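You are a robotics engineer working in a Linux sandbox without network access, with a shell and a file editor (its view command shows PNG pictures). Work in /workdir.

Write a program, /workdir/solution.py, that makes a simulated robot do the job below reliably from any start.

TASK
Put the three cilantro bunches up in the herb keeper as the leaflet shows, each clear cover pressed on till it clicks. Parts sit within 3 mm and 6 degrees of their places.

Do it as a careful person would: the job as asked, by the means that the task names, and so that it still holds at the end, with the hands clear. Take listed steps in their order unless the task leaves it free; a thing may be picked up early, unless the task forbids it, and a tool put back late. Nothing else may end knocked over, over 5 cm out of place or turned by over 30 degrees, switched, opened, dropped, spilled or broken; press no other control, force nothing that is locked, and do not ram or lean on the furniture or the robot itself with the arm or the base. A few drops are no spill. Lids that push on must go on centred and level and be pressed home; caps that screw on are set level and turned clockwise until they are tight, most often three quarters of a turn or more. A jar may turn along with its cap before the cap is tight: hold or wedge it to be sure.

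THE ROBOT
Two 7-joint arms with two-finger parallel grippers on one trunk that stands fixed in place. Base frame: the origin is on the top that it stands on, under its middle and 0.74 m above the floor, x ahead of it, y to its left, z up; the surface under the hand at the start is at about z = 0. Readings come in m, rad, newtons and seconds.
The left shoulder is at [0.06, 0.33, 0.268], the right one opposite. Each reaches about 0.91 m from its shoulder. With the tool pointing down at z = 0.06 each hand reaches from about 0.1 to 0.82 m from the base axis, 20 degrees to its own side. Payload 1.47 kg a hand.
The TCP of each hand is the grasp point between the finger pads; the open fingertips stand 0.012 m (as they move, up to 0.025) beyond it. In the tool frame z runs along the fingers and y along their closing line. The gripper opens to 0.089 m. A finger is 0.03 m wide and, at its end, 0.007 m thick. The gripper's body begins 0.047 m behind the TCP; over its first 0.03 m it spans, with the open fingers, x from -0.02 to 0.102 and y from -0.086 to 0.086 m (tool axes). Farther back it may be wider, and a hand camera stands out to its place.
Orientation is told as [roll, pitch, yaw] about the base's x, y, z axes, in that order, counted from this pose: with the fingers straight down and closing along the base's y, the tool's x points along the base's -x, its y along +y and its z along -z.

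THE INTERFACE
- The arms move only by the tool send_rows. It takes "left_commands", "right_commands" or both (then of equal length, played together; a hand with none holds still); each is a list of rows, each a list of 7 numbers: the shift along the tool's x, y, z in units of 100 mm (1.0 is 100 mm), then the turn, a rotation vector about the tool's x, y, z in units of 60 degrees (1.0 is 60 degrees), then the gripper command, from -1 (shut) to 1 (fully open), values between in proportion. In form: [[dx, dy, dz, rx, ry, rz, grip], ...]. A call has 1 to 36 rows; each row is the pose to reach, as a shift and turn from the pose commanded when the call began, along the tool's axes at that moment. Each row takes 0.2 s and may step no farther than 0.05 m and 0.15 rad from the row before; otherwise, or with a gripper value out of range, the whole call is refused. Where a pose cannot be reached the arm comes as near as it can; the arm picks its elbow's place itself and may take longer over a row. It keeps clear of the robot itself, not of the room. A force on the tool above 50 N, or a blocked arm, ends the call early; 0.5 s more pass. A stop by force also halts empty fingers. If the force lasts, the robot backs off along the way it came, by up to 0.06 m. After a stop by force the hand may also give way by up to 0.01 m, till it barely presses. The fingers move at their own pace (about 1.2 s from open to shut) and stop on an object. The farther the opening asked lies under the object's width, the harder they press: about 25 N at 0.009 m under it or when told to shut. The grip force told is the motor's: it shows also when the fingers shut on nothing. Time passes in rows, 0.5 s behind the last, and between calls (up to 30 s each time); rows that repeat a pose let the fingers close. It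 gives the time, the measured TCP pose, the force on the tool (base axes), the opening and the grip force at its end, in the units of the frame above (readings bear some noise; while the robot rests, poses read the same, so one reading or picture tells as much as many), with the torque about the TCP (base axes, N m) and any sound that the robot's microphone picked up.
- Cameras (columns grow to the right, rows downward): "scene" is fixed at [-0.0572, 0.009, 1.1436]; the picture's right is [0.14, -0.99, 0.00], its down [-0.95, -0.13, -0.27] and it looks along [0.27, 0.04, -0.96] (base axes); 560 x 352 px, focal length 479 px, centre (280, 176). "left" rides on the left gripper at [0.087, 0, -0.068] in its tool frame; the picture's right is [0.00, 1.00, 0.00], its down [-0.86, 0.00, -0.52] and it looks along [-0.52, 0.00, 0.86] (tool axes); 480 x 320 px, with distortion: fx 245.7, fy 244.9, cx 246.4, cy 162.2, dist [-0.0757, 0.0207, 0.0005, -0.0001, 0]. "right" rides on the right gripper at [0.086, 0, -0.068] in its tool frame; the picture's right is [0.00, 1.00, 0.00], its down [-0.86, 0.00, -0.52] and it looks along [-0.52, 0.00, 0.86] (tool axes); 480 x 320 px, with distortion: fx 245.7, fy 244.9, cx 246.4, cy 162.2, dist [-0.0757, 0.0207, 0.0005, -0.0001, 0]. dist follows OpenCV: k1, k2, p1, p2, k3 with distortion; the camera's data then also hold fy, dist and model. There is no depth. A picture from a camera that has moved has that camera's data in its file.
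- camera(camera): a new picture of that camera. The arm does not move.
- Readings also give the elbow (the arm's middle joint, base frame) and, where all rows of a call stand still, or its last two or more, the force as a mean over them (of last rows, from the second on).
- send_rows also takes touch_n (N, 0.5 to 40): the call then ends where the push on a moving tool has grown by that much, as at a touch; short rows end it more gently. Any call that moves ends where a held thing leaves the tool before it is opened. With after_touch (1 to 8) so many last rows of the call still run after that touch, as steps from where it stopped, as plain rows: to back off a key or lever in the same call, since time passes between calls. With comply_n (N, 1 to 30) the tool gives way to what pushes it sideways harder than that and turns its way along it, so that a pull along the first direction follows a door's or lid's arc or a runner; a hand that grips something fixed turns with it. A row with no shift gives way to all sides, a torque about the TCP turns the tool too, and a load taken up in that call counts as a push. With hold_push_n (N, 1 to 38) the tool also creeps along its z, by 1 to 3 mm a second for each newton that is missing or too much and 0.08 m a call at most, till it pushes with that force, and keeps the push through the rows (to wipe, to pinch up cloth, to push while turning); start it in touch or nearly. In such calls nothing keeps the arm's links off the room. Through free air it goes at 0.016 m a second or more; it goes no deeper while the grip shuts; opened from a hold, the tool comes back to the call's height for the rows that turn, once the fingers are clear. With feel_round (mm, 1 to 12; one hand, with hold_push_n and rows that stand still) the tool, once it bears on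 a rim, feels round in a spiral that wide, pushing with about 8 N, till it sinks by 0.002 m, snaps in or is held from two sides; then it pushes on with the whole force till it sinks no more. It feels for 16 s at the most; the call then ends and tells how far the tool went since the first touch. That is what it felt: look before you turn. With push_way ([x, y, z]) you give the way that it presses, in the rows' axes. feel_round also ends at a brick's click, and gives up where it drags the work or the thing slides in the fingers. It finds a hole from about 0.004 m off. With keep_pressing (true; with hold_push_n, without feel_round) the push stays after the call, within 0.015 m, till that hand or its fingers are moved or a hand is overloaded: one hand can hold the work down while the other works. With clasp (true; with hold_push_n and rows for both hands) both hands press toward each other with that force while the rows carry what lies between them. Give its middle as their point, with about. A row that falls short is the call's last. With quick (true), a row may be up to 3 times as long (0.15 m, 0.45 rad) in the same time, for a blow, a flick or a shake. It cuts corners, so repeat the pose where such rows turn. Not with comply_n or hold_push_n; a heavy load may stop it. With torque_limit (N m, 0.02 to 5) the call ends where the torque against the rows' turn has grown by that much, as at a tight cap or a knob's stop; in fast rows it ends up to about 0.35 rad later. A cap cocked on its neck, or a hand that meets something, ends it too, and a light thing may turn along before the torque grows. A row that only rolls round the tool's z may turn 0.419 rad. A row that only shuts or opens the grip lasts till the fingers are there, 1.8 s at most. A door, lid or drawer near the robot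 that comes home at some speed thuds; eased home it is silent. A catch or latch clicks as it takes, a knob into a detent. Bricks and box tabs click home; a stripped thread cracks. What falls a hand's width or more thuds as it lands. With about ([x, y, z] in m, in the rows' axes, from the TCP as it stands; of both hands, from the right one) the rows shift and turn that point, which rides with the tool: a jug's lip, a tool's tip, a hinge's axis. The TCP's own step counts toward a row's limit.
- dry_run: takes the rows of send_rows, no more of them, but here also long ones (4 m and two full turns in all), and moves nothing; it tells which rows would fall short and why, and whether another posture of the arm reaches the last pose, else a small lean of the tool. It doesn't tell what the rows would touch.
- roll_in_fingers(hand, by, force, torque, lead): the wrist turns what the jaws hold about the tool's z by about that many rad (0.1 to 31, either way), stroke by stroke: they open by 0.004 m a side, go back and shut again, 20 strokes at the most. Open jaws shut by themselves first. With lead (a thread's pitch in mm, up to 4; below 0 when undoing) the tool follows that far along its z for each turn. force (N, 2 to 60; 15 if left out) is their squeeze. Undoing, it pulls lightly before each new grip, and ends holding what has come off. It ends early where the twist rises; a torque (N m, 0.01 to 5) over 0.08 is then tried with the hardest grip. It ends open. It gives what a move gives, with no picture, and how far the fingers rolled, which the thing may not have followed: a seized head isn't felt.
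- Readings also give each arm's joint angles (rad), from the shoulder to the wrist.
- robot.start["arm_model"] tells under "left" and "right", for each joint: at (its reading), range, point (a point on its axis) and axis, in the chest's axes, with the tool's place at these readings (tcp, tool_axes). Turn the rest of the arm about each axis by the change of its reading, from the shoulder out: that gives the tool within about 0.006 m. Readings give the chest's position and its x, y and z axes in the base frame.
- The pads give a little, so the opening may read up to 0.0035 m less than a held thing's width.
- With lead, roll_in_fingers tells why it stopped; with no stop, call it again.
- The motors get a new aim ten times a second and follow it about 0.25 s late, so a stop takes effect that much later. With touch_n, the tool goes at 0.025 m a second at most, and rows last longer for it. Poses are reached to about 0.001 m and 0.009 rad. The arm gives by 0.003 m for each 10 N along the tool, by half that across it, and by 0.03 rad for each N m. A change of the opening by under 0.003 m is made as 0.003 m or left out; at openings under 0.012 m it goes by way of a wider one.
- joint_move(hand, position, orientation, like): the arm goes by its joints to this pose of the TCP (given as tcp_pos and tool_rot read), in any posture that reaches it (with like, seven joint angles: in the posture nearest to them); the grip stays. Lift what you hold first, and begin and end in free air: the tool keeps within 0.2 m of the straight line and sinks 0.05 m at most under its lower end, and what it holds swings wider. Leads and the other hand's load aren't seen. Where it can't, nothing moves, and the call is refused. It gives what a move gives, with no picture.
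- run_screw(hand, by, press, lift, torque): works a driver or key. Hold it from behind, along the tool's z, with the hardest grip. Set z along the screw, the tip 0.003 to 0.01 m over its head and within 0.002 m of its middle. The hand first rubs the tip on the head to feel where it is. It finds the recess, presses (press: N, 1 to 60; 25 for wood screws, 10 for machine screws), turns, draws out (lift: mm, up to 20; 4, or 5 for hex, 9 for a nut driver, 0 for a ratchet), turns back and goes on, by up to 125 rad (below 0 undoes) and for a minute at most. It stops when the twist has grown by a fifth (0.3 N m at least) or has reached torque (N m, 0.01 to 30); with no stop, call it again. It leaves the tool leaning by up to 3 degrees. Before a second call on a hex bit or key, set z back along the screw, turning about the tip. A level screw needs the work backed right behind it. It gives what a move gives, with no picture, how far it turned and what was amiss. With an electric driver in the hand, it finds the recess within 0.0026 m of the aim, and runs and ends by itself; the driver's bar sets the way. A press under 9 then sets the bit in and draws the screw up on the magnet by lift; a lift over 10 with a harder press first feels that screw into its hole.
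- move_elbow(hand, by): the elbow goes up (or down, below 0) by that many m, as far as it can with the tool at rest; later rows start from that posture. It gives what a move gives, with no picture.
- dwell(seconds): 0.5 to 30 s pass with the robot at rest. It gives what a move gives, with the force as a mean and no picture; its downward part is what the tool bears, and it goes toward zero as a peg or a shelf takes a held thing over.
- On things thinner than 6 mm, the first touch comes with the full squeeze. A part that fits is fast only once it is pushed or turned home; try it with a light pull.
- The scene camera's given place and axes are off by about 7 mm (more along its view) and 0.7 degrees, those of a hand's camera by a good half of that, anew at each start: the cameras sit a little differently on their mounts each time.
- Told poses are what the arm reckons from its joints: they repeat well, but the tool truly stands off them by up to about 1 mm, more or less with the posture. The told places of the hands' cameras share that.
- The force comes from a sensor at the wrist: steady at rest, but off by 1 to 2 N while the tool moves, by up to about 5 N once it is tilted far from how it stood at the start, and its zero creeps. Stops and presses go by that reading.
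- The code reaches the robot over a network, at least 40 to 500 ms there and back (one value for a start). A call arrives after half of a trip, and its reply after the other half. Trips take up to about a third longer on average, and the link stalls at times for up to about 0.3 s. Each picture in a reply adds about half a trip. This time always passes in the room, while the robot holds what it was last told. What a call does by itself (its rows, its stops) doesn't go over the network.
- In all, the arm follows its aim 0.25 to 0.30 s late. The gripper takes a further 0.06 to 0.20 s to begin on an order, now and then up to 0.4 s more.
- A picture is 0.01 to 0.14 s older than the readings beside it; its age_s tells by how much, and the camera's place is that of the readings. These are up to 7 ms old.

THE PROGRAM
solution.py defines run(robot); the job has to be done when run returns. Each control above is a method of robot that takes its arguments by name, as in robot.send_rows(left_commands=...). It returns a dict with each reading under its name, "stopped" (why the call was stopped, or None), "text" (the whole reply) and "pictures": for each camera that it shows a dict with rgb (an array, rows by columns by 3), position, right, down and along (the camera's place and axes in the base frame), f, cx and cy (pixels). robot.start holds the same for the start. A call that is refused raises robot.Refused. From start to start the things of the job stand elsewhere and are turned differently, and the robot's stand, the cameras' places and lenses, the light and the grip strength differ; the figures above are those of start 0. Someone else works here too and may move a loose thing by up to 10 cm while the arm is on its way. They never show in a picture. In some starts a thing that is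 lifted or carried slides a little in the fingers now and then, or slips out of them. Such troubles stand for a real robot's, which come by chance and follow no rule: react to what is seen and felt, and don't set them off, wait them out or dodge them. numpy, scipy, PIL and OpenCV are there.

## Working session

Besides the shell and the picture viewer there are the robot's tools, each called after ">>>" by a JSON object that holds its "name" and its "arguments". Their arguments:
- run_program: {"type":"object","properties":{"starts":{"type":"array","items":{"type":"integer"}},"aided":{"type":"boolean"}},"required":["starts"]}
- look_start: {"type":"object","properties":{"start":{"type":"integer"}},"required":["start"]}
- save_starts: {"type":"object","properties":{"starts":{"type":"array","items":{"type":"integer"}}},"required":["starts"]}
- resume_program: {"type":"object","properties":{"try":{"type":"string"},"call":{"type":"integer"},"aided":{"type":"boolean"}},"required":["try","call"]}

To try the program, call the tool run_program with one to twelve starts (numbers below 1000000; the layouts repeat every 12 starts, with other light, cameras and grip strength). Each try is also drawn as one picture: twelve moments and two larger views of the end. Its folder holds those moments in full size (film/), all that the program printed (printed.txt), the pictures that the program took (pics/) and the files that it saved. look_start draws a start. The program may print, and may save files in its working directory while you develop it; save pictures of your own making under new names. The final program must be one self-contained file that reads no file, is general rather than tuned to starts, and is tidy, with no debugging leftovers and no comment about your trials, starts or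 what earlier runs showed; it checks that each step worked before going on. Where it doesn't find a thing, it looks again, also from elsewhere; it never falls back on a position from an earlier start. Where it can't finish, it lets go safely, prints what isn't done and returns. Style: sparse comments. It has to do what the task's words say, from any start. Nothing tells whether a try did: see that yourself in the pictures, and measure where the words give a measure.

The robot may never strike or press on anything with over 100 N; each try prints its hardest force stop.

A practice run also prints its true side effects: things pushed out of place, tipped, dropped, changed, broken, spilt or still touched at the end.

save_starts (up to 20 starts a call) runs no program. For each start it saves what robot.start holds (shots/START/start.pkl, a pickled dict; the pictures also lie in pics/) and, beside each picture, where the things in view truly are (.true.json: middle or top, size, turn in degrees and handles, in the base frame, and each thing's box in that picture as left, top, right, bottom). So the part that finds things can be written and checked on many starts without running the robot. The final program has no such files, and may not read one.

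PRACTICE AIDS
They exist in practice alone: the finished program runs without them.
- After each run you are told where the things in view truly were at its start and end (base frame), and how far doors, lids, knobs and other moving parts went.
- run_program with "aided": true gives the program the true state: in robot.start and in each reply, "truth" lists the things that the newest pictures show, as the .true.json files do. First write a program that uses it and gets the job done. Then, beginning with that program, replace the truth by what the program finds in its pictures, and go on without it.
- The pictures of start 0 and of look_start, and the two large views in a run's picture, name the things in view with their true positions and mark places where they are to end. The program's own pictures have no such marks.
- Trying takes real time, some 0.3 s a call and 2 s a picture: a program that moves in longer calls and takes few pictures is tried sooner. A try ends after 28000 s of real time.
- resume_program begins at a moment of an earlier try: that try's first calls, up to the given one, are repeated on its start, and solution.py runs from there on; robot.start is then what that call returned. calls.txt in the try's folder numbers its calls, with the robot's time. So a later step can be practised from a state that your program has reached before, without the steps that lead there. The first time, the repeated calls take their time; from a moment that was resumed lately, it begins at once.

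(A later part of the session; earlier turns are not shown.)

```bash
cd /workdir; ls; ls src; grep -E "===|sweep|behind|swept|TROUBLE|take|shut|lay down|STOP|NOTE|TRUE cornered" runs/041_start*/log.txt | cut -c1-220
```

```text
__pycache__
bad1.pkl
cposes.pkl
dev.py
dev_tail.py
dev_world.py
e1.py
e10.py
e11.py
e12.py
e13.py
e14.py
e2.py
e3.py
e4.py
e5.py
e6.py
e7.py
e8.py
e9.py
ed.py
exp1.py
fin.py
fin_truth.py
final.py
final_v10.py
final_v11.py
held.py
js.pkl
k0.py
kin0.py
kin1.py
lg.sh
lib0.py
log.txt
mk.sh
mont.py
o1.txt
o2.txt
o3.txt
o4.txt
ov.py
p.py
p1.py
p2.py
p3.py
parts0.pkl
parts1.pkl
parts2.pkl
parts5.pkl
parts7.pkl
parts8.pkl
pics
poses.pkl
prof.py
rect.py
runs
shots
sim.py
solution.py
src
src_v1
src_v10
src_v11
src_v3
src_v4
src_v5
src_v6
src_v7
src_v8
src_v9
st.sh
standing.pkl
start0
t.py
t1.py
t10.py
t11.py
t12.py
t13.py
t14.py
t15.py
t16.py
t17.py
t2.py
t3.py
t4.py
t5.py
t6.py
t7.py
t8.py
t9.py
trace.py
v
x1.py
x2.py
x3.py
a_head.py
b_kin.py
c_arm.py
d_view.py
e_keeper.py
f_shapes.py
g_plan.py
h_scene.py
i_job.py
runs/041_start246/log.txt:=== CORNER cover wall
runs/041_start246/log.txt:take right cover [0.4786, -0.4618, 0.0377] [0.0357, 0.9992, 0.0166] grip [0.0662, 0.0, 0.0315] [-0.9659, 0.0, -0.2588] costs 1.8474 0.2462 R [-0.0087, -0.2426, -0.9701] [-0.0347, -0.9695, 0.2427
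runs/041_start246/log.txt:shut 0.056 [-0.4, 0.2, 0.5]
runs/041_start246/log.txt:lay down [0.6325, -0.537, 0.028] [-1.0, 0.0, 0.0]
runs/041_start246/log.txt:   TRUE cornered cover [0.58, -0.563, 0.027] tilt 90 est-true [1.9, -6.7, 2.1] 89.9
runs/041_start246/log.txt:=== gap -7.698 [-0.9999, -0.0108, 0.0022]
runs/041_start246/log.txt:sweep [0.6344, -0.5691, 0.029] [-0.9999, -0.0108, 0.0022] [0.592, -0.5612, 0.0533] [0.5815, -0.5021, 0.0533] [0.109, -0.7582, -0.6428] [0.0915, -0.6362, 0.766]
runs/041_start246/log.txt:behind [-2.8, 22.0, 19.9] [0.2, 1.6, 1.5]
runs/041_start246/log.txt:swept [-3.1, 21.9, 18.4] [0.2, 0.5, -0.5]
runs/041_start246/log.txt:TROUBLE swept [0.6344, -0.5691, 0.029]
runs/041_start246/log.txt:   TRUE cornered cover [0.58, -0.562, 0.028] tilt 90 est-true [1.4, 0.7, -1.7] 91.3
runs/041_start246/log.txt:=== gap 0.7112 [-0.9997, 0.0047, -0.0223]
runs/041_start246/log.txt:sweep [0.6339, -0.5615, 0.0275] [-0.9997, 0.0047, -0.0223] [0.5915, -0.5528, 0.0516] [0.5811, -0.4937, 0.0516] [0.109, -0.7582, -0.6428] [0.0915, -0.6362, 0.766]
runs/041_start246/log.txt:behind [-3.0, 21.2, 19.0] [0.3, 1.5, 0.2]
runs/041_start246/log.txt:swept [-2.5, 22.0, 18.2] [0.2, 0.8, -0.3]
runs/041_start246/log.txt:TROUBLE swept [0.6339, -0.5615, 0.0275]
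runs/041_start246/log.txt:   TRUE cornered cover [0.58, -0.564, 0.028] tilt 90 est-true [1.7, -1.6, 1.9] 88.5
runs/041_start246/log.txt:=== gap -3.5666 [-0.9993, -0.0251, 0.0265]
runs/041_start246/log.txt:sweep [0.6341, -0.5642, 0.0285] [-0.9993, -0.0251, 0.0265] [0.5917, -0.5571, 0.0553] [0.5813, -0.498, 0.0553] [0.109, -0.7582, -0.6428] [0.0915, -0.6362, 0.766]
runs/041_start246/log.txt:behind [-2.7, 19.4, 17.7] [0.9, 0.6, 0.0]
runs/041_start246/log.txt:swept [-2.7, 19.6, 16.9] [0.2, 0.5, -0.7]
runs/041_start246/log.txt:TROUBLE swept [0.6341, -0.5642, 0.0285]
runs/041_start246/log.txt:   TRUE cornered cover [0.581, -0.564, 0.027] tilt 90 est-true [0.6, 0.2, 0.4] 89.8
runs/041_start246/log.txt:=== gap -1.8288 [-0.9999, -0.0119, 0.0035]
runs/041_start246/log.txt:sweep [0.6341, -0.5632, 0.0272] [-0.9999, -0.0119, 0.0035] [0.5917, -0.5553, 0.0517] [0.5813, -0.4963, 0.0517] [0.109, -0.7582, -0.6428] [0.0915, -0.6362, 0.766]
runs/041_start246/log.txt:behind [-2.1, 21.5, 19.1] [0.1, 1.1, 0.8]
runs/041_start246/log.txt:swept [-3.3, 22.2, 18.2] [0.9, 0.5, -0.8]
runs/041_start246/log.txt:TROUBLE swept [0.6341, -0.5632, 0.0272]
runs/041_start246/log.txt:=== end cover wall
runs/041_start246/log.txt:=== CORNER holder easel
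runs/041_start246/log.txt:take left stem holder [0.4157, 0.1042, 0.0283] [0.0062, 0.0014, 1.0] grip [-0.0118, 0.0, 0.0235] [0.9063, 0.0, -0.4226] costs 2.3029 1.0712 R [0.4505, 0.7843, -0.4266] [0.2169, 0.3673, 0.9044]
runs/041_start246/log.txt:shut 0.0458 [0.3, 0.3, -0.3]
runs/041_start246/log.txt:lay down [0.4509, 0.0695, 0.0234] [-0.082, -0.9966, 0.0]
runs/041_start246/log.txt:   TRUE cornered stem holder [0.476, 0.074, 0.022] tilt 83 est-true [-0.1, -1.4, -0.1] 82.4
runs/041_start246/log.txt:=== gap 0.2787 [0.0974, -0.9864, 0.1322]
runs/041_start246/log.txt:take left stem holder [0.4759, 0.0726, 0.0219] [0.0974, -0.9864, 0.1322] grip [0.0, 0.0, 0.0202] [-0.0, -1.0, -0.0] costs 2.3 0.76 R [0.5088, -0.0647, -0.8584] [-0.8553, -0.1509, -0.4956]
runs/041_start246/log.txt:shut 0.0357 [0.2, 0.5, -0.4]
runs/041_start246/log.txt:lay down [0.2, 0.01, 0.0234] [1.0, 0.0, 0.0]
runs/041_start246/log.txt:=== end holder easel
runs/041_start246/log.txt:=== CORNER cup keeper
runs/041_start246/log.txt:take left cup [0.3062, 0.2146, 0.0397] [0.0067, -0.0041, 1.0] grip [-0.015, 0.0, 0.0116] [0.9063, 0.0, -0.4226] costs 1.1509 0.4815 R [0.1546, 0.8943, -0.42] [0.0794, 0.4124, 0.9075]
runs/041_start246/log.txt:shut 0.0553 [0.7, 0.3, -0.5]
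runs/041_start246/log.txt:lay down [0.2526, -0.0742, 0.028] [0.0, -1.0, 0.0]
runs/041_start246/log.txt:   TRUE cornered cup [0.273, -0.071, 0.026] tilt 85 est-true [1.1, -0.4, -0.3] 84.5
runs/041_start246/log.txt:=== gap 3.492 [0.1944, -0.9763, 0.0951]
runs/041_start246/log.txt:take right cup [0.2741, -0.0714, 0.0257] [0.1944, -0.9763, 0.0951] grip [0.0, 0.0, 0.0172] [0.0, 1.0, 0.0] costs 2.3 0.6107 R [0.0186, -0.0933, -0.9955] [0.9807, 0.1953, 0.0]
runs/041_start246/log.txt:shut 0.0581 [0.2, -0.6, 0.4]
runs/041_start246/log.txt:lay down [0.58, -0.35, 0.028] [1.0, 0.0, 0.0]
runs/041_start246/log.txt:=== end cup keeper
runs/041_start246/log.txt:=== CORNER cover easel
runs/041_start246/log.txt:take right cover [0.464, -0.2328, 0.0373] [-0.2051, -0.9777, 0.0445] grip [0.0766, 0.0, 0.0495] [-0.9063, 0.0, -0.4226] costs 1.8489 0.7032 R [0.0784, 0.3738, -0.9242] [0.1898, 0.9045, 0.3819]
runs/041_start246/log.txt:shut 0.0549 [0.1, -0.8, -0.1]
runs/041_start246/log.txt:lay down [0.4338, -0.0821, 0.028] [0.082, 0.9966, -0.0]
runs/041_start246/log.txt:   TRUE cornered cover [0.421, -0.479, 0.037] tilt 90 est-true [1.9, 0.3, -0.2] 90.4
runs/041_start246/log.txt:=== gap 3.3552 [0.0113, 0.9999, -0.0073]
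runs/041_start246/log.txt:take right cover [0.4223, -0.5312, 0.0372] [0.0113, 0.9999, -0.0073] grip [0.0561, 0.0, 0.049] [-0.8192, 0.0, -0.5736] costs 0.845 0.3778 R [-0.0065, -0.5795, -0.8149] [-0.0092, -0.8149, 0.5796]
runs/041_start246/log.txt:shut 0.0549 [-0.1, 0.0, 0.0]
runs/041_start246/log.txt:lay down [0.2, -0.17, 0.0035] [0.0, 0.0, 1.0]
runs/041_start246/log.txt:=== end cover easel
runs/041_start252/log.txt:=== CORNER cover wall
runs/041_start252/log.txt:take right cover [0.389, -0.4213, 0.0374] [-0.3558, 0.9344, -0.0165] grip [0.0685, 0.0, 0.0138] [-1.0, 0.0, -0.0] costs 2.3752 0.6066 R [0.0059, -0.0154, -0.9999] [0.3558, -0.9344, 0.0165]
runs/041_start252/log.txt:shut 0.056 [-0.5, -0.1, 1.3]
runs/041_start252/log.txt:lay down [0.6325, -0.441, 0.028] [-1.0, 0.0, 0.0]
runs/041_start252/log.txt:   TRUE cornered cover [0.389, -0.187, 0.038] tilt 90 est-true [-1.3, 13.7, 0.3] 89.6
runs/041_start252/log.txt:=== gap 292.7118 [-0.994, -0.1093, 0.0068]
runs/041_start252/log.txt:take right cover [0.4399, -0.1675, 0.038] [-0.994, -0.1093, 0.0068] grip [0.0766, 0.0, 0.0455] [-0.9063, 0.0, -0.4226] costs 1.4009 2.5034 R [0.4482, -0.2625, -0.8545] [0.8877, 0.2431, 0.3909]
runs/041_start252/log.txt:TROUBLE the cover is not where it was [0.4399, -0.1675, 0.038]
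runs/041_start252/log.txt:   TRUE cornered cover [0.58, -0.469, 0.027] tilt 90 est-true [-0.7, 0.8, 1.7] 89.4
runs/041_start252/log.txt:=== gap -2.1813 [-0.9999, 0.0095, 0.0109]
runs/041_start252/log.txt:sweep [0.6317, -0.4687, 0.0281] [-0.9999, 0.0095, 0.0109] [0.5893, -0.4597, 0.0534] [0.5789, -0.4006, 0.0534] [0.109, -0.7582, -0.6428] [0.0915, -0.6362, 0.766]
runs/041_start252/log.txt:behind [-2.2, 19.9, 17.6] [0.6, 2.2, 1.2]
runs/041_start252/log.txt:swept [-3.0, 19.5, 16.0] [1.1, 2.2, -0.1]
runs/041_start252/log.txt:TROUBLE swept [0.6317, -0.4687, 0.0281]
runs/041_start252/log.txt:   TRUE cornered cover [0.58, -0.47, 0.028] tilt 90 est-true [-0.2, -0.5, -1.3] 90.9
runs/041_start252/log.txt:=== gap -4.4822 [-0.9999, -0.001, -0.0165]
runs/041_start252/log.txt:sweep [0.6323, -0.4704, 0.0276] [-0.9999, -0.001, -0.0165] [0.5899, -0.462, 0.0518] [0.5795, -0.4029, 0.0518] [0.109, -0.7582, -0.6428] [0.0915, -0.6362, 0.766]
runs/041_start252/log.txt:behind [-3.1, 22.3, 19.3] [1.1, 2.0, 0.2]
runs/041_start252/log.txt:swept [-3.4, 23.2, 18.6] [1.3, 1.7, 0.3]
runs/041_start252/log.txt:TROUBLE swept [0.6323, -0.4704, 0.0276]
runs/041_start252/log.txt:   TRUE cornered cover [0.58, -0.469, 0.027] tilt 90 est-true [0.5, -1.1, -1.1] 90.5
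runs/041_start252/log.txt:=== gap -4.052 [-0.9999, -0.0083, -0.0089]
runs/041_start252/log.txt:sweep [0.633, -0.4696, 0.0264] [-0.9999, -0.0083, -0.0089] [0.5906, -0.4616, 0.0505] [0.5802, -0.4025, 0.0505] [0.109, -0.7582, -0.6428] [0.0915, -0.6362, 0.766]
runs/041_start252/log.txt:behind [-3.3, 22.3, 19.7] [0.3, 1.7, 0.8]
runs/041_start252/log.txt:swept [-3.2, 23.0, 19.4] [0.9, 1.5, 0.2]
runs/041_start252/log.txt:TROUBLE swept [0.633, -0.4696, 0.0264]
runs/041_start252/log.txt:=== end cover wall
runs/041_start252/log.txt:=== CORNER holder easel
runs/041_start252/log.txt:take left stem holder [0.34, 0.2593, 0.0283] [-0.0023, -0.0044, 1.0] grip [-0.0106, 0.0, 0.0255] [0.8192, 0.0, -0.5736] costs 2.047 0.7021 R [0.4109, 0.7119, -0.5695] [0.2849, 0.4931, 0.822]
runs/041_start252/log.txt:shut 0.046 [-0.3, -0.9, 0.0]
runs/041_start252/log.txt:lay down [0.4235, 0.3014, 0.0234] [-0.0978, -0.9952, 0.0]
runs/041_start252/log.txt:   TRUE cornered stem holder [0.45, 0.305, 0.022] tilt 83 est-true [-0.0, 0.9, -0.0] 83.0
runs/041_start252/log.txt:=== gap -0.8783 [0.1602, -0.9794, 0.1226]
runs/041_start252/log.txt:take left stem holder [0.45, 0.3059, 0.022] [0.1602, -0.9794, 0.1226] grip [0.0, 0.0, 0.0282] [-0.0, -1.0, -0.0] costs 2.7 0.8944 R [0.3561, -0.0585, -0.9326] [-0.9206, -0.193, -0.3394]
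runs/041_start252/log.txt:shut 0.036 [0.0, 0.0, 0.0]
runs/041_start252/log.txt:lay down [0.58, -0.054, 0.0234] [1.0, 0.0, 0.0]
runs/041_start252/log.txt:=== end holder easel
runs/041_start252/log.txt:=== CORNER cup keeper
runs/041_start252/log.txt:take left cup [0.159, 0.1746, 0.0352] [-0.004, -0.3436, 0.9391] grip [0.0135, 0.0, 0.014] [-0.8192, 0.0, -0.5736] costs 0.645 0.8738 R [-0.6252, -0.2965, -0.7219] [0.4427, 0.6271, -0.6409]
runs/041_start252/log.txt:shut 0.0548 [-1.0, 0.4, -0.9]
runs/041_start252/log.txt:lay down [0.2017, 0.0254, 0.028] [0.0, -1.0, 0.0]
runs/041_start252/log.txt:=== no push
runs/041_start252/log.txt:   TRUE cornered cup [0.202, 0.027, 0.026] tilt 85 est-true [-0.2, -0.8, 0.3] 84.1
runs/041_start252/log.txt:=== gap 24.9127 [-0.0081, -0.9948, 0.1019]
runs/041_start252/log.txt:take right cup [0.2018, 0.0262, 0.0263] [-0.0081, -0.9948, 0.1019] grip [-0.015, 0.0, 0.0116] [0.9063, 0.0, -0.4226] costs 1.1509 1.8921 R [-0.1547, 0.3307, -0.931] [-0.0811, -0.9434, -0.3217]
runs/041_start252/log.txt:shut 0.0552 [-0.1, -0.9, 0.6]
runs/041_start252/log.txt:lay down [0.56, -0.254, 0.029] [0.0, 0.0, 1.0]
runs/041_start252/log.txt:=== end cup keeper
runs/041_start252/log.txt:=== CORNER cover easel
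runs/041_start252/log.txt:take right cover [0.4258, -0.036, 0.0281] [-0.5787, -0.8156, -0.0057] grip [0.0507, 0.0, 0.0273] [-0.9659, 0.0, -0.2588] costs 2.4474 0.4303 R [0.153, 0.2156, -0.9644] [0.5581, 0.7866, 0.2643]
runs/041_start252/log.txt:shut 0.0556 [-0.8, -0.8, 1.8]
runs/041_start252/log.txt:lay down [0.4143, 0.2546, 0.028] [-0.0978, -0.9952, 0.0]
runs/041_start252/log.txt:   TRUE cornered cover [0.389, -0.187, 0.038] tilt 90 est-true [-0.6, -0.7, -0.8] 89.8
runs/041_start252/log.txt:=== gap 7.4898 [-0.9959, -0.0903, 0.0027]
runs/041_start252/log.txt:take right cover [0.4407, -0.1829, 0.037] [-0.9959, -0.0903, 0.0027] grip [0.0621, 0.0, 0.0387] [-0.9063, 0.0, -0.4226] costs 1.1009 2.2714 R [0.4466, -0.2708, -0.8528] [0.8906, 0.2259, 0.3947]
runs/041_start252/log.txt:shut 0.0552 [-0.5, 2.0, 5.0]
runs/041_start252/log.txt:lay down [0.46, -0.054, 0.0035] [0.0, 0.0, 1.0]
runs/041_start252/log.txt:=== end cover easel
runs/041_start255/log.txt:=== CORNER cover wall
runs/041_start255/log.txt:take right cover [0.38, -0.4929, 0.0362] [0.7867, 0.6173, 0.0012] grip [0.0685, 0.0, 0.0138] [-1.0, 0.0, -0.0] costs 2.3752 0.3258 R [0.001, 0.0008, -1.0] [-0.7867, -0.6173, -0.0012]
runs/041_start255/log.txt:shut 0.0549 [-0.1, 0.7, 0.7]
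runs/041_start255/log.txt:lay down [0.6325, -0.537, 0.028] [-1.0, 0.0, 0.0]
runs/041_start255/log.txt:   TRUE cornered cover [0.445, -0.231, 0.037] tilt 89 est-true [1.1, 1.4, 0.2] 89.1
runs/041_start255/log.txt:=== gap 332.4327 [-0.525, -0.851, 0.0163]
runs/041_start255/log.txt:take right cover [0.4737, -0.1849, 0.0364] [-0.525, -0.851, 0.0163] grip [0.0561, 0.0, 0.049] [-0.8192, 0.0, -0.5736] costs 0.845 0.7633 R [0.2941, 0.4767, -0.8284] [0.435, 0.705, 0.5601]
runs/041_start255/log.txt:shut 0.0549 [0.2, -0.2, 1.3]
runs/041_start255/log.txt:lay down [0.58, -0.27, 0.0035] [0.0, 0.0, 1.0]
runs/041_start255/log.txt:=== end cover wall
runs/041_start255/log.txt:=== CORNER holder easel
runs/041_start255/log.txt:take left stem holder [0.4147, 0.2548, 0.029] [-0.0045, 0.0012, 1.0] grip [0.0092, 0.0, 0.0272] [-0.7071, 0.0, -0.7071] costs 1.5838 0.3464 R [0.0032, 0.7062, -0.708] [0.0032, -0.708, -0.7062]
runs/041_start255/log.txt:shut 0.0469 [0.0, 0.0, 0.4]
runs/041_start255/log.txt:lay down [0.4876, 0.0902, 0.0234] [0.1019, -0.9948, 0.0]
runs/041_start255/log.txt:   TRUE cornered stem holder [0.508, 0.095, 0.022] tilt 83 est-true [0.1, -0.5, 1.4] 82.7
runs/041_start255/log.txt:=== gap 4.1659 [0.3287, -0.9359, 0.1263]
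runs/041_start255/log.txt:take left stem holder [0.5081, 0.0945, 0.0234] [0.3287, -0.9359, 0.1263] grip [0.0, 0.0, 0.0202] [0.0, 1.0, 0.0] costs 2.3 0.3272 R [0.508, 0.0625, -0.8591] [0.7962, 0.3466, 0.496]
runs/041_start255/log.txt:shut 0.036 [0.1, -0.1, 0.0]
runs/041_start255/log.txt:lay down [0.2, 0.01, 0.0234] [1.0, 0.0, 0.0]
runs/041_start255/log.txt:=== end holder easel
runs/041_start255/log.txt:=== CORNER cup keeper
runs/041_start255/log.txt:take left cup [0.2112, 0.1528, 0.0388] [-0.0025, -0.0047, 1.0] grip [-0.0159, 0.0, 0.0138] [0.9659, 0.0, -0.2588] costs 1.6494 1.0809 R [-0.3297, 0.9089, -0.2553] [-0.0909, 0.2386, 0.9668]
runs/041_start255/log.txt:shut 0.0556 [0.3, 0.0, -0.4]
runs/041_start255/log.txt:lay down [0.2526, -0.0728, 0.028] [0.0, -1.0, 0.0]
runs/041_start255/log.txt:   TRUE cornered cup [0.259, -0.073, 0.026] tilt 85 est-true [1.2, 0.3, -0.0] 84.8
runs/041_start255/log.txt:=== gap 17.429 [0.1902, -0.9775, 0.0908]
runs/041_start255/log.txt:take right cup [0.2602, -0.0727, 0.026] [0.1902, -0.9775, 0.0908] grip [0.0082, 0.0, 0.0071] [0.9063, 0.0, -0.4226] costs 1.6509 0.6693 R [-0.0646, 0.3323, -0.941] [0.1797, -0.9236, -0.3385]
runs/041_start255/log.txt:shut 0.0476 [0.6, 0.1, 1.2]
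runs/041_start255/log.txt:lay down [0.58, -0.41, 0.029] [0.0, 0.0, 1.0]
runs/041_start255/log.txt:=== end cup keeper
runs/041_start255/log.txt:=== CORNER cover easel
runs/041_start255/log.txt:take right cover [0.5782, -0.266, 0.0027] [0.0048, 0.0079, 1.0] grip [0.0561, 0.0, 0.053] [-0.8192, 0.0, -0.5736] costs 1.293 0.4718 R [0.4068, -0.7139, -0.5699] [-0.2907, 0.4903, -0.8217]
runs/041_start255/log.txt:shut 0.0549 [0.9, -0.2, 1.0]
runs/041_start255/log.txt:lay down [0.4879, 0.0424, 0.028] [0.1019, -0.9948, 0.0]
runs/041_start255/log.txt:   TRUE cornered cover [0.518, -0.007, 0.027] tilt 90 est-true [-1.0, -1.4, 2.8] 90.2
runs/041_start255/log.txt:=== gap 1.1786 [0.1005, -0.9949, -0.0042]
runs/041_start255/log.txt:sweep [0.5117, 0.0438, 0.0301] [0.1005, -0.9949, -0.0042] [0.5133, 0.0038, 0.0542] [0.4569, 0.0243, 0.0542] [0.735, -0.2158, -0.6428] [0.6168, -0.1811, 0.766]
runs/041_start255/log.txt:behind [-21.9, 6.1, 20.1] [-0.6, -0.1, 0.7]
runs/041_start255/log.txt:swept [-22.1, 6.2, 19.4] [-0.1, 0.5, -0.4]
runs/041_start255/log.txt:TROUBLE swept [0.5117, 0.0438, 0.0301]
runs/041_start255/log.txt:   TRUE cornered cover [0.518, -0.008, 0.027] tilt 90 est-true [1.5, 0.7, 1.5] 89.1
runs/041_start255/log.txt:=== gap -1.3735 [0.1125, -0.9935, 0.0164]
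runs/041_start255/log.txt:sweep [0.5136, 0.0448, 0.0276] [0.1125, -0.9935, 0.0164] [0.5096, -0.0163, 0.0534] [0.4532, 0.0042, 0.0534] [0.735, -0.2158, -0.6428] [-0.6168, 0.1811, -0.766]
runs/041_start255/log.txt:behind [-19.2, 5.0, 18.5] [-0.6, 0.6, 1.5]
runs/041_start255/log.txt:swept [-19.6, 6.4, 17.1] [0.2, 0.8, -0.1]
runs/041_start255/log.txt:TROUBLE swept [0.5136, 0.0448, 0.0276]
runs/041_start255/log.txt:   TRUE cornered cover [0.519, -0.008, 0.027] tilt 90 est-true [2.0, -0.0, 0.9] 90.2
runs/041_start255/log.txt:=== gap -2.8002 [0.118, -0.993, -0.0043]
runs/041_start255/log.txt:sweep [0.5148, 0.0441, 0.0281] [0.118, -0.993, -0.0043] [0.5111, -0.017, 0.0522] [0.4547, 0.0036, 0.0522] [0.735, -0.2158, -0.6428] [-0.6168, 0.1811, -0.766]
runs/041_start255/log.txt:behind [-20.4, 5.5, 19.3] [-0.8, -0.1, 1.7]
runs/041_start255/log.txt:swept [-21.1, 5.8, 18.3] [-0.1, 0.7, -0.1]
runs/041_start255/log.txt:TROUBLE swept [0.5148, 0.0441, 0.0281]
runs/041_start255/log.txt:   TRUE cornered cover [0.52, -0.008, 0.027] tilt 90 est-true [1.8, -0.3, 1.4] 89.7
runs/041_start255/log.txt:=== gap -3.5908 [0.1247, -0.9922, 0.0044]
runs/041_start255/log.txt:sweep [0.5153, 0.0438, 0.0282] [0.1247, -0.9922, 0.0044] [0.5119, -0.0172, 0.0528] [0.4555, 0.0033, 0.0528] [0.735, -0.2158, -0.6428] [-0.6168, 0.1811, -0.766]
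runs/041_start255/log.txt:behind [-20.8, 5.4, 18.6] [-0.8, -0.2, 0.4]
runs/041_start255/log.txt:swept [-21.1, 6.1, 18.4] [-0.3, 0.6, -0.4]
runs/041_start255/log.txt:TROUBLE swept [0.5153, 0.0438, 0.0282]
runs/041_start255/log.txt:=== end cover easel
```

```bash
cd /workdir; cat x3.py; cat mk.sh; wc -l src/*; diff -r src src_v11
```

```text
MAXTROUBLE=30
def corner(job,kind,spot,n,tag):
    sc=job.scene;r=kind.rods[:,2].max();log('=== CORNER',tag)
    job.look_closely(kind)
    for part in sorted(sc.loose_parts(kind),key=lambda p:norm(p.centre-spot)):
        places=[Part(kind,spot+n*(r+g)+r*Z-(kind.low+kind.high)/2*a,a,0.) for g in (.025,.035,.05) for a in (np.cross(Z,n),-np.cross(Z,n))]
        places=[p for p in places if clearance(sc.fixtures()+sc.boards+sc.part_solids(part),p.skin(),0.)>0.002]
        if job.shift(part,lambda arm:places): break
    else: return log('=== no shift')
    sc.update(job.look_around(spot+n*.06))
    part=min(sc.loose_parts(kind),key=lambda p:norm(p.middle()-spot));arm=job.arms_for(part.centre)[0];hand=hand_balls(0.,True)
    gap=(part.middle()-spot)@n-r
    for tilt in (.4,.6,.2):
      for roll in (1,-1):
        z=-Z*np.cos(tilt)-n*np.sin(tilt);R=frame_about(z,roll*np.cross(Z,n))
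        p=next(sweep_starts(part,-n,R[None],hand))[0][0]+n*.004;obs=job.obstacles(arm,part);end=p-n*(gap+.008)
        start=back_off(obs,p,R,hand)
        if start is None or not passes(obs,p,end,R,hand): continue
        Q=best_postures(arm,Space(arm.side,obs,hand),R,(start,p,end,end+start-p))[0]
        arm.set_opening(0.)
        if len(Q) and job.travel(arm,Q):
            arm.move(p,R,step=.005,touch_n=4);arm.creep(end);log('pushed',(arm.p-end)*1000);arm.move(arm.p+start-p,step=.015);break
      else: continue
      break
    else: log('=== no push')
    sc.update(job.look_around(spot+n*.04))
    for k in range(4):
        part=min(sc.loose_parts(kind),key=lambda p:norm(p.middle()-spot));report_part('cornered',part)
        log('=== gap',((part.middle()-spot)@n-r)*1000,part.axis)
        def step():
            if job.shift(part,lambda arm:job.resting_places(arm,part)): return True
            if job.sweep(part): raise Trouble('swept',part.centre)
            log('=== NO SWEEP');return True
        if job.attempt(step): break
    log('=== end',tag)
    sc.update(job.look_around(sc.loose[-1].centre))
def work(job):
    job.get_to_know();sc=job.scene;e=sc.easel.pose;Re=rot_z(e[2]);y=sc.keeper.pose[1]
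    front=lambda s:np.r_[e[:2],0]+Re@[-.098+.008,s,0]
    for kind,spot,n,tag in [(COVER,np.array([.58,sc.edges[1],0]),Y,'cover wall'),(HOLDER,front(.0),-Re[:,0],'holder easel'),
        (CUP,sc.keeper.centre-.045*X,-X,'cup keeper'),(COVER,front(-.1),-Re[:,0],'cover easel')]:
        try: corner(job,kind,spot,n,tag)
        except Trouble as t: log('=== trouble',t);job.attempt(job.recover,t)
Job.work=work
#!/bin/sh
cd /workdir; cat src/*.py dev_tail.py $1 > solution.py; python3 -m py_compile solution.py
    85 src/a_head.py
   288 src/b_kin.py
   127 src/c_arm.py
   266 src/d_view.py
   162 src/e_keeper.py
   354 src/f_shapes.py
   274 src/g_plan.py
   133 src/h_scene.py
   566 src/i_job.py
  2255 total
diff -r src/g_plan.py src_v11/g_plan.py
15,16c15
<         across = Y if abs(self.held.axis[1]) < 0.7 else X
<         R = frame_about(part.axis) @ rot_z(rolls) @ frame_about(self.held.axis, across).T
---
>         R = frame_about(part.axis) @ rot_z(rolls) @ frame_about(self.held.axis, Y).T
54,57d52
<     length = kind.high - kind.low
<     for axis in (Y, -Y) if length < FULL_OPENING - 0.02 else ():  # end to end, for a part that lies against something
<         grips += [Grip(Part(kind, (finger_tip(length) - depth) * Z, axis), length, 2.5 - 50 * depth)
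<                   for depth in (0.004, -0.004)]
236,269d230
< 
< 
< def sweep_starts(part, way, R, hand):
<     """Tool places, one for each R, that have the fingertips right behind a part; and how far under its top."""
<     top, offsets = part.skin()[:, 2].max(), np.arange(0.006, 0.1, 0.004)
<     balls = tool_points(np.zeros(3), R, hand)
<     tip = balls[np.arange(len(R)), (balls[..., 2] - hand[:, 3]).argmin(1)] - hand[0, 3] * Z
<     for depth in (0.024, 0.012, 0.006, 0.003):
<         p = np.r_[part.middle()[:2], top - depth] - tip - offsets[:, None, None] * way
<         clear = clearance(part.rods(), p[:, :, None] + balls, hand[:, 3]) > -0.001
<         yield p[clear.argmax(0), np.arange(len(R))], depth
< 
< 
< def plan_sweep(arm, others, part, toward):
<     """An approach on which the shut fingertips come down behind a part and sweep it out toward a place."""
<     hand, close_by = hand_balls(0.0, True), near(others, part.centre, 0.35)
<     R = np.vstack([frame_about(-axis) @ rot_z(ROLLS[::3]) for axis in directions([0, 20, 35, 50], 25)])
<     options = []
<     for way in directions([90], 20):
<         gaps = clearance(close_by, part.skin() + 0.003 * Z + np.array([0, 0.02, 0.06])[:, None, None] * way, 0.0)
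<         room = clearance(close_by, (part.middle() + 0.06 * way + 0.06 * Z)[None], 0.0)
<         gain = way @ unit(toward - part.centre) + 25 * room
<         for p, depth in sweep_starts(part, way, R, hand) if gaps[1:].min() > min(gaps[0], 0) - 0.001 else ():
<             gap = hand_gaps(close_by, p, R, hand)
<             costs = tightness(gap, 0.008) + tightness(depth, 0.024) - gain + (1 + R[:, 2, 2]) + 0.5 * np.abs(R[..., 0] @ way)
<             options += [(costs[i], p[i], R[i], way) for i in np.flatnonzero(gap > 0.001)]
<     space = Space(arm.side, others, hand)
<     for cost, p, R, way in sorted(options, key=lambda option: option[0])[:400]:
<         start, end = back_off(close_by, p, R, hand), p + 0.06 * way
<         if start is not None and passes(close_by, p, end, R, hand) and passes(close_by, end, end + start - p, R, hand):
<             postures = best_postures(arm, space, R, (start, p, end, end + start - p))[0]
<             if len(postures):
<                 return Approach(cost, postures, R, start, p, end, 0.0)
<     return None
diff -r src/i_job.py src_v11/i_job.py
267,269d266
<     def handy_spot(self, arm):
<         return np.array([0.38, self.scene.keeper.pose[1] + 0.2 * arm.outward, 0])
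< 
271c268
<         return self.scene.resting_places(part, self.handy_spot(arm))
---
>         return self.scene.resting_places(part, np.array([0.38, self.scene.keeper.pose[1] + 0.2 * arm.outward, 0]))
306,323d302
<     def sweep(self, part):
<         """Sweeps a part that can't be gripped out of its corner; returns whether there was a way to."""
<         for arm in self.arms_for(part.centre):
<             self.park(self.other(arm))
<             sweep = plan_sweep(arm, self.obstacles(arm, part), part, self.handy_spot(arm))
<             if sweep:
<                 arm.set_opening(0.0)
<                 if self.travel(arm, sweep.postures):
<                     log("sweep", part.centre, part.axis, sweep.p, sweep.end, sweep.R[:, 2], sweep.R[:, 1])
<                     arm.move(sweep.p - 0.03 * sweep.R[:, 2], sweep.R, step=0.005, touch_n=4) or arm.creep(sweep.p)
<                     log("behind", (arm.p - sweep.p) * 1000, arm.force)
<                     arm.creep(arm.p + sweep.end - sweep.p)
<                     log("swept", (arm.p - sweep.end) * 1000, arm.force)
<                     arm.move(arm.p + sweep.start - sweep.p, step=0.015)
<                     self.park(arm)
<                     return True
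<         return False
< 
333,335d311
<         for part in parts:
<             if self.sweep(part):
<                 raise Trouble(f"a {kind.name} had to be swept clear", part.centre)
```

```bash
cd /workdir; cat src/c_arm.py; sed -n 180,345p src/i_job.py
```

```text
# ---------------------------------------------------------------- moving an arm

class Arm:
    def __init__(self, robot, side):
        self.robot, self.side, self.outward = robot, side, 1 if side == "left" else -1
        self.grip, self.snags = None, []
        self.read(robot.start)
        self.aim = (self.p, self.R)
        self.asked = self.opening
        self.lens = Lens(robot.start["pictures"][side], self.p, self.R)

    def read(self, reply):
        self.reply = reply
        self.p = np.array(reply[self.side + "_tcp_pos"])
        self.R = Rotation.from_euler("xyz", reply[self.side + "_tool_rot"]).as_matrix() @ DOWN
        self.q = np.array(reply[self.side + "_joint angles"])
        self.opening = reply[self.side + "_opening"]
        self.force = np.array(reply[self.side + "_contact_force"])
        if "thud" in reply["text"]:
            print("Something was heard to fall.")
        if self.grip and self.opening < self.asked + 0.001:
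            lost, self.grip, self.aim = self.grip.part(self.p, self.R), None, (self.p, self.R)
            raise Trouble(f"the {lost.kind.name} slipped out of the fingers", lost.centre)
        return reply

    def balls(self, fine=False):
        return np.vstack([hand_balls(self.opening, fine)] + ([self.grip.load()] if self.grip else []))

    def picture(self):
        return self.robot.camera(camera=self.side)["pictures"][self.side]

    def links(self, q=None):
        return np.c_[link_points(self.side, *link_frames(self.side, self.q if q is None else q)), LINK_BALLS[:, 3]]

    def body(self, q=None):
        """The arm with what it holds as an obstacle, as it stands or in the given posture."""
        links, hand = self.links(q), self.balls()
        centres = tool_points(*tool_pose(self.side, self.q if q is None else q), hand)
        return Balls(np.vstack([links[:, :3], centres]), np.r_[links[:, 3], hand[:, 3]] + 0.01)

    def send(self, rows, **options):
        grip = float(np.clip(2 * self.asked / FULL_OPENING - 1, -1, 1))
        rows = [[*map(float, row), grip] for row in rows]
        try:
            return self.read(self.robot.send_rows(**{self.side + "_commands": rows}, **options))
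        except self.robot.Refused as refusal:
            raise Trouble(f"a move was refused: {refusal}") from refusal

    def move(self, p, R=None, step=0.03, **options):
        """A straight move of the tool; returns why it stopped, if it did."""
        p0, R0 = self.aim
        R = R0 if R is None else R
        shift, spin = (p - p0) @ R0, rotvec(R0.T @ R)
        count = int(np.clip(np.ceil(max(norm(shift) / step, norm(spin) / 0.1)), 1, 36))
        row = np.r_[shift * 10, spin * 3 / np.pi]
        stopped = self.send([row * k / count for k in range(1, count + 1)], **options)["stopped"]
        self.aim = (self.p, self.R) if stopped or set(options) - {"touch_n"} else (p, R)
        return stopped

    def creep(self, p, R=None):
        """Goes slowly to p, or till something is felt; returns how far above p the tool ends."""
        for stop in np.linspace(self.aim[0], p, int(norm(p - self.aim[0]) / 0.05) + 2)[1:]:
            if self.move(stop, R, step=0.0015, touch_n=3.5):
                break
        return self.p[2] - p[2]

    def swirl(self, radius, turns=3):
        """Goes round in a level spiral that closes in on where the tool stands."""
        p, R = self.aim
        share = np.linspace(1, 0, 36)
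        path = radius * share[:, None] * heading(2 * np.pi * turns * share)
        if self.send(np.c_[path @ R * 10, 0 * path], touch_n=4)["stopped"]:
            self.aim = (self.p, self.R)
            self.move(p, R, step=0.002)
        log("swirl", self.reply["stopped"], (self.p - p) * 1000, self.force)

    def push_down(self, force, rows=10, **options):
        """Presses straight down; returns whether that made a click."""
        reply = self.send(np.zeros((rows, 6)), hold_push_n=force, push_way=(-Z @ self.R).tolist(), **options)
        self.aim = (self.p, self.R)
        log("push", force, options, self.p, self.force, reply["text"])
        return "snap" in reply["text"] or "click" in reply["text"]

    def set_opening(self, opening):
        self.asked = float(np.clip(opening, 0, FULL_OPENING))
        self.send([np.zeros(6)])

    def shut_on(self, grip):
        """Closes the fingers on a part; if it isn't between them, opens them again and returns False."""
        opening, kind = self.asked, grip.held.kind
        self.set_opening(grip.width + 0.006)
        self.set_opening(grip.width - kind.pinch)
        log("shut", self.opening, self.force)
        if not self.asked + 0.0012 < self.opening < grip.width + 0.004:
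            self.set_opening(opening)
            return False
        self.grip = grip
        return True

    def let_go(self, put):
        """Opens the fingers and draws them back."""
        self.grip = None
        self.set_opening(put.opening)
        self.move(self.p + put.end - put.p, step=0.015)

    def joint_step(self, q):
        p, R = tool_pose(self.side, q)
        self.read(self.robot.joint_move(hand=self.side, position=p.tolist(), orientation=roll_pitch_yaw(R @ DOWN.T),
                                        like=q.tolist()))
        self.aim = (self.p, self.R) if self.reply["stopped"] else (p, R)
        if self.reply["stopped"]:
            raise Trouble("the arm was stopped on its way: " + self.reply["stopped"], self.p)

    def joint_line(self, q, depth=0):
        """Goes straight in joint space, in pieces that are short enough for joint_move; False if it ends elsewhere."""
        way = tool_pose(self.side, np.linspace(self.q, q, 15))[0]
        bow = norm(np.cross(way - way[0], unit(way[-1] - way[0]))).max()
        stray = max(bow, norm(way - (way[0] + way[-1]) / 2).max() - norm(way[-1] - way[0]) / 2)
        short = np.abs(q - self.q).max() < 1.6 and stray < 0.12 and way[:, 2].min() > way[[0, -1], 2].min() - 0.03
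        if short or depth >= 4:
            with suppress(self.robot.Refused):
                self.joint_step(q)
                return np.abs(self.q - q).max() < 0.3
            log("refused", depth, self.q, q)
        return depth < 4 and self.joint_line((self.q + q) / 2, depth + 1) and self.joint_line(q, depth + 1)


            together = [part.centre for part in vague if norm(part.centre - vague[0].centre) < 0.2]
            self.scene.update(self.look_around(np.mean(together, 0)))
            self.search(self.scene.lost_at)

    def review_keeper(self):
        scene = self.scene
        views = self.look_around(scene.keeper.centre + 0.07 * Z, 0.3)
        if len(views) < 2:
            return
        empty = scene.open_slots(CUP)
        if scene.keeper.refit(views, empty)[1] < 0.25:
            pose = find_keeper(views[0], scene.keeper.pose, (0.12, 0.12), np.radians(np.arange(-40, 41, 3)))[0]
            keeper, met = Keeper(pose).refit(views, empty, (8, 6, 4, 3, 2, 1.5), 0.01)
            scene.keeper = keeper if met > 0.35 else scene.keeper
        scene.update(views)
        for slot, kinds in enumerate(scene.slots):
            following = KINDS[len(kinds):3][:1]
            if scene.missing(*following) > 0 and scene.is_seated(*following, slot, views):
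                kinds.extend(following)
            elif kinds and not scene.is_seated(kinds[-1], slot, views):
                self.press_home(self.right if slot else self.left, slot)
        log("slots", [len(kinds) for kinds in scene.slots])

    # ------------------------------------------------------------ taking a part

    def slot_put(self, arm, grip, slot, without=None):
        kind = grip.held.kind
        goal = self.scene.goal(kind, slot)
        goal.centre[2] += grip.drop(self.scene.top(slot))
        depth = self.scene.top(slot) - goal.at(kind.low)[2]
        put = Put(arm, self.obstacles(arm, without), goal, grip, depth + 0.045)
        if depth < 0.005:  # it would be let go before it is in
            put.costs[:] = np.inf
        return put

    def plan_to_slot(self, arm, part, slot, without, limit=6.0):
        self.park(self.other(arm))
        return plan_transfer(arm, part, self.obstacles(arm, without),
                             lambda grip: self.slot_put(arm, grip, slot, without), limit)

    def choose(self, kind):
        """The arm, loose part and slot that are easiest to bring together, with the plan for it."""
        usual = self.left if kind in (CUP, HOLDER) else self.right
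        for arm in (usual, self.other(usual)):
            for slot in self.scene.open_slots(kind)[::-arm.outward]:
                best = None
                for part in self.scene.loose_parts(kind):
                    plan = self.plan_to_slot(arm, part, slot, part, best[3][0] - 0.3 if best else 6.0)
                    best = (arm, part, slot, plan) if plan else best
                if best:
                    return best
        return None

    def take(self, arm, part, grip, pick):
        kind = part.kind
        log("take", arm.side, kind.name, part.centre, part.axis, "grip", grip.held.centre, grip.held.axis, "costs",
            grip.cost, pick.cost, "R", pick.R[:, 2], pick.R[:, 0])
        if arm.opening < pick.opening:
            arm.set_opening(pick.opening)
        if not self.travel(arm, pick.postures):
            arm.snags.append((pick.p, pick.R))
            raise Trouble(f"there is no way to the {kind.name}", part.centre)
        arm.set_opening(pick.opening)
        view = self.view(arm, part.centre)
        seen = confirm(part, [view], spread=(.003, .003, .003, .05, .05))
        if seen and seen.matches(part, 0.006, 0.15):
            seen = fit_part(part, [view] + part.views[:4], (3,))
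        elif self.doubted is not None and norm(self.doubted - part.centre) < 0.004:
            seen = part
        else:
            self.doubted = part.centre
            raise Trouble(f"the {kind.name} is not where it was", part.centre)
        report_part("before", seen)
        p, R = grip.nearest_pose(seen, pick.R)
        arm.move(p - 0.04 * R[:, 2], R, step=0.005, touch_n=4) or arm.creep(p)
        log("at part", (arm.p - p) * 1000, arm.force)
        if norm(arm.p - p) > 0.004 or not arm.shut_on(grip):
            arm.snags.append((p, R))
            arm.move(pick.start, pick.R, step=0.015)
            raise Trouble(f"the {kind.name} could not be gripped", part.centre)
        self.scene.remove(part)
        if arm.move(p + pick.end - pick.p, R, step=0.012):
            raise Trouble(f"the {kind.name} could not be lifted", part.centre)
        log("lifted", arm.opening, arm.force)

    # ------------------------------------------------------------ laying a part down

    def handy_spot(self, arm):
        return np.array([0.38, self.scene.keeper.pose[1] + 0.2 * arm.outward, 0])

    def resting_places(self, arm, part):
        return self.scene.resting_places(part, self.handy_spot(arm))

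    def lay_down(self, arm, places):
        """Leaves the held part at the first of these places that can be reached, or else there as it comes."""
        places = list(places)
        for place in places:
            put = Put(arm, self.obstacles(arm), place, arm.grip, 0.11).best()
            if put and self.travel(arm, put.postures):
                log("lay down", place.centre, place.axis)
                arm.move(put.p + 0.03 * Z, put.R, step=0.005, touch_n=4) or arm.creep(put.p - 0.012 * Z)
                arm.let_go(put)
                self.scene.loose.append(place)
                return
        if not any(self.hover(arm, place.middle() + 0.25 * Z) for place in places[:6]):
            self.park(arm)
        start = arm.p
        arm.creep(start * [1, 1, 0])
        arm.grip = None
        arm.set_opening(FULL_OPENING)
        arm.move(start)
        raise Trouble("a part was set down as it came", start)

    def shift(self, part, places, suits=lambda arm, place: True):
        """Moves a loose part to the first of the places(arm) that suits; returns whether there was a way to."""
        for arm in self.arms_for(part.centre):
            self.park(self.other(arm))
            obstacles = self.obstacles(arm, part)
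            for place in places(arm):
                plan = plan_transfer(arm, part, obstacles, lambda grip: Put(arm, obstacles, place, grip, 0.11))
                if plan and suits(arm, place):
                    self.take(arm, part, *plan[1:3])
                    self.lay_down(arm, [place, *self.resting_places(arm, part)])
                    return True
        return False

    def sweep(self, part):
        """Sweeps a part that can't be gripped out of its corner; returns whether there was a way to."""
        for arm in self.arms_for(part.centre):
            self.park(self.other(arm))
            sweep = plan_sweep(arm, self.obstacles(arm, part), part, self.handy_spot(arm))
            if sweep:
                arm.set_opening(0.0)
                if self.travel(arm, sweep.postures):
                    log("sweep", part.centre, part.axis, sweep.p, sweep.end, sweep.R[:, 2], sweep.R[:, 1])
                    arm.move(sweep.p - 0.03 * sweep.R[:, 2], sweep.R, step=0.005, touch_n=4) or arm.creep(sweep.p)
                    log("behind", (arm.p - sweep.p) * 1000, arm.force)
                    arm.creep(arm.p + sweep.end - sweep.p)
                    log("swept", (arm.p - sweep.end) * 1000, arm.force)
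                    arm.move(arm.p + sweep.start - sweep.p, step=0.015)
                    self.park(arm)
                    return True
        return False

    def make_reachable(self, kind):
        """Moves a part that can't be put up from where it lies, or else one that hems it in, to an open place."""
        parts, slot = self.scene.loose_parts(kind), self.scene.open_slots(kind)[0]
        around = [other for other in self.scene.loose if other not in parts
                  and any(clearance(other.rods(), part.skin(), 0.0) < 0.05 for part in parts)]
        for part in parts + around:
            if self.shift(part, lambda arm: self.resting_places(arm, part),
                          lambda arm, place: part in around or self.plan_to_slot(arm, place, slot, part)):
                return
        for part in parts:
            if self.sweep(part):
                raise Trouble(f"a {kind.name} had to be swept clear", part.centre)
        self.tries[kind] += 3
        raise Trouble(f"no {kind.name} can be reached", parts[0].centre)

    def secure_cover(self):
        """Stands up the cover that would roll off the table most easily when the herb board is jogged."""
        self.look_closely(COVER)
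        cover = min(self.scene.loose_parts(COVER), key=self.scene.roll_to_edge, default=None)
        log("runs", [self.scene.roll_to_edge(part) for part in self.scene.loose_parts(COVER)])
        if cover and self.scene.roll_to_edge(cover) < 0.055:
            self.shift(cover, lambda arm: sorted(self.resting_places(arm, cover),
```

```bash
cd /workdir; ls runs/041_start246; grep -n -i -E "touch|stop" runs/041_start246/calls.txt | cut -c1-260 | head -30; grep -n -B3 -A6 "^sweep" runs/041_start246/log.txt | cut -c1-220 | head -30
```

```text
calls.txt
film
film.png
log.txt
pics
printed.txt
shots.pkl
solution.py
163-travel right 2 miss 0.0058 t 188.8
164-way (0.25, 0.4, 0.6) False 2
165-travel right 2 miss 0.0202 t 208.0
166:sweep [0.6344, -0.5691, 0.029] [-0.9999, -0.0108, 0.0022] [0.592, -0.5612, 0.0533] [0.5815, -0.5021, 0.0533] [0.109, -0.7582, -0.6428] [0.0915, -0.6362, 0.766]
167-behind [-2.8, 22.0, 19.9] [0.2, 1.6, 1.5]
168-swept [-3.1, 21.9, 18.4] [0.2, 0.5, -0.5]
169-way () False 1
170-travel right 1 miss 0.0349 t 229.0
171-TROUBLE swept [0.6344, -0.5691, 0.029]
172-way () False 1
--
186-travel right 1 miss 0.0344 t 251.5
187-way () False 1
188-travel right 1 miss 0.005 t 269.4
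189:sweep [0.6339, -0.5615, 0.0275] [-0.9997, 0.0047, -0.0223] [0.5915, -0.5528, 0.0516] [0.5811, -0.4937, 0.0516] [0.109, -0.7582, -0.6428] [0.0915, -0.6362, 0.766]
190-behind [-3.0, 21.2, 19.0] [0.3, 1.5, 0.2]
191-swept [-2.5, 22.0, 18.2] [0.2, 0.8, -0.3]
192-way () False 1
193-travel right 1 miss 0.0329 t 290.8
194-TROUBLE swept [0.6339, -0.5615, 0.0275]
195-way () False 1
--
210-travel right 1 miss 0.0057 t 314.6
211-way () False 1
212-travel right 1 miss 0.0244 t 330.0
213:sweep [0.6341, -0.5642, 0.0285] [-0.9993, -0.0251, 0.0265] [0.5917, -0.5571, 0.0553] [0.5813, -0.498, 0.0553] [0.109, -0.7582, -0.6428] [0.0915, -0.6362, 0.766]
214-behind [-2.7, 19.4, 17.7] [0.9, 0.6, 0.0]
215-  MOVED call 148 send_rows clear cover [0.581, -0.564, 0.027] 90
216-swept [-2.7, 19.6, 16.9] [0.2, 0.5, -0.7]
217-way () False 1
```

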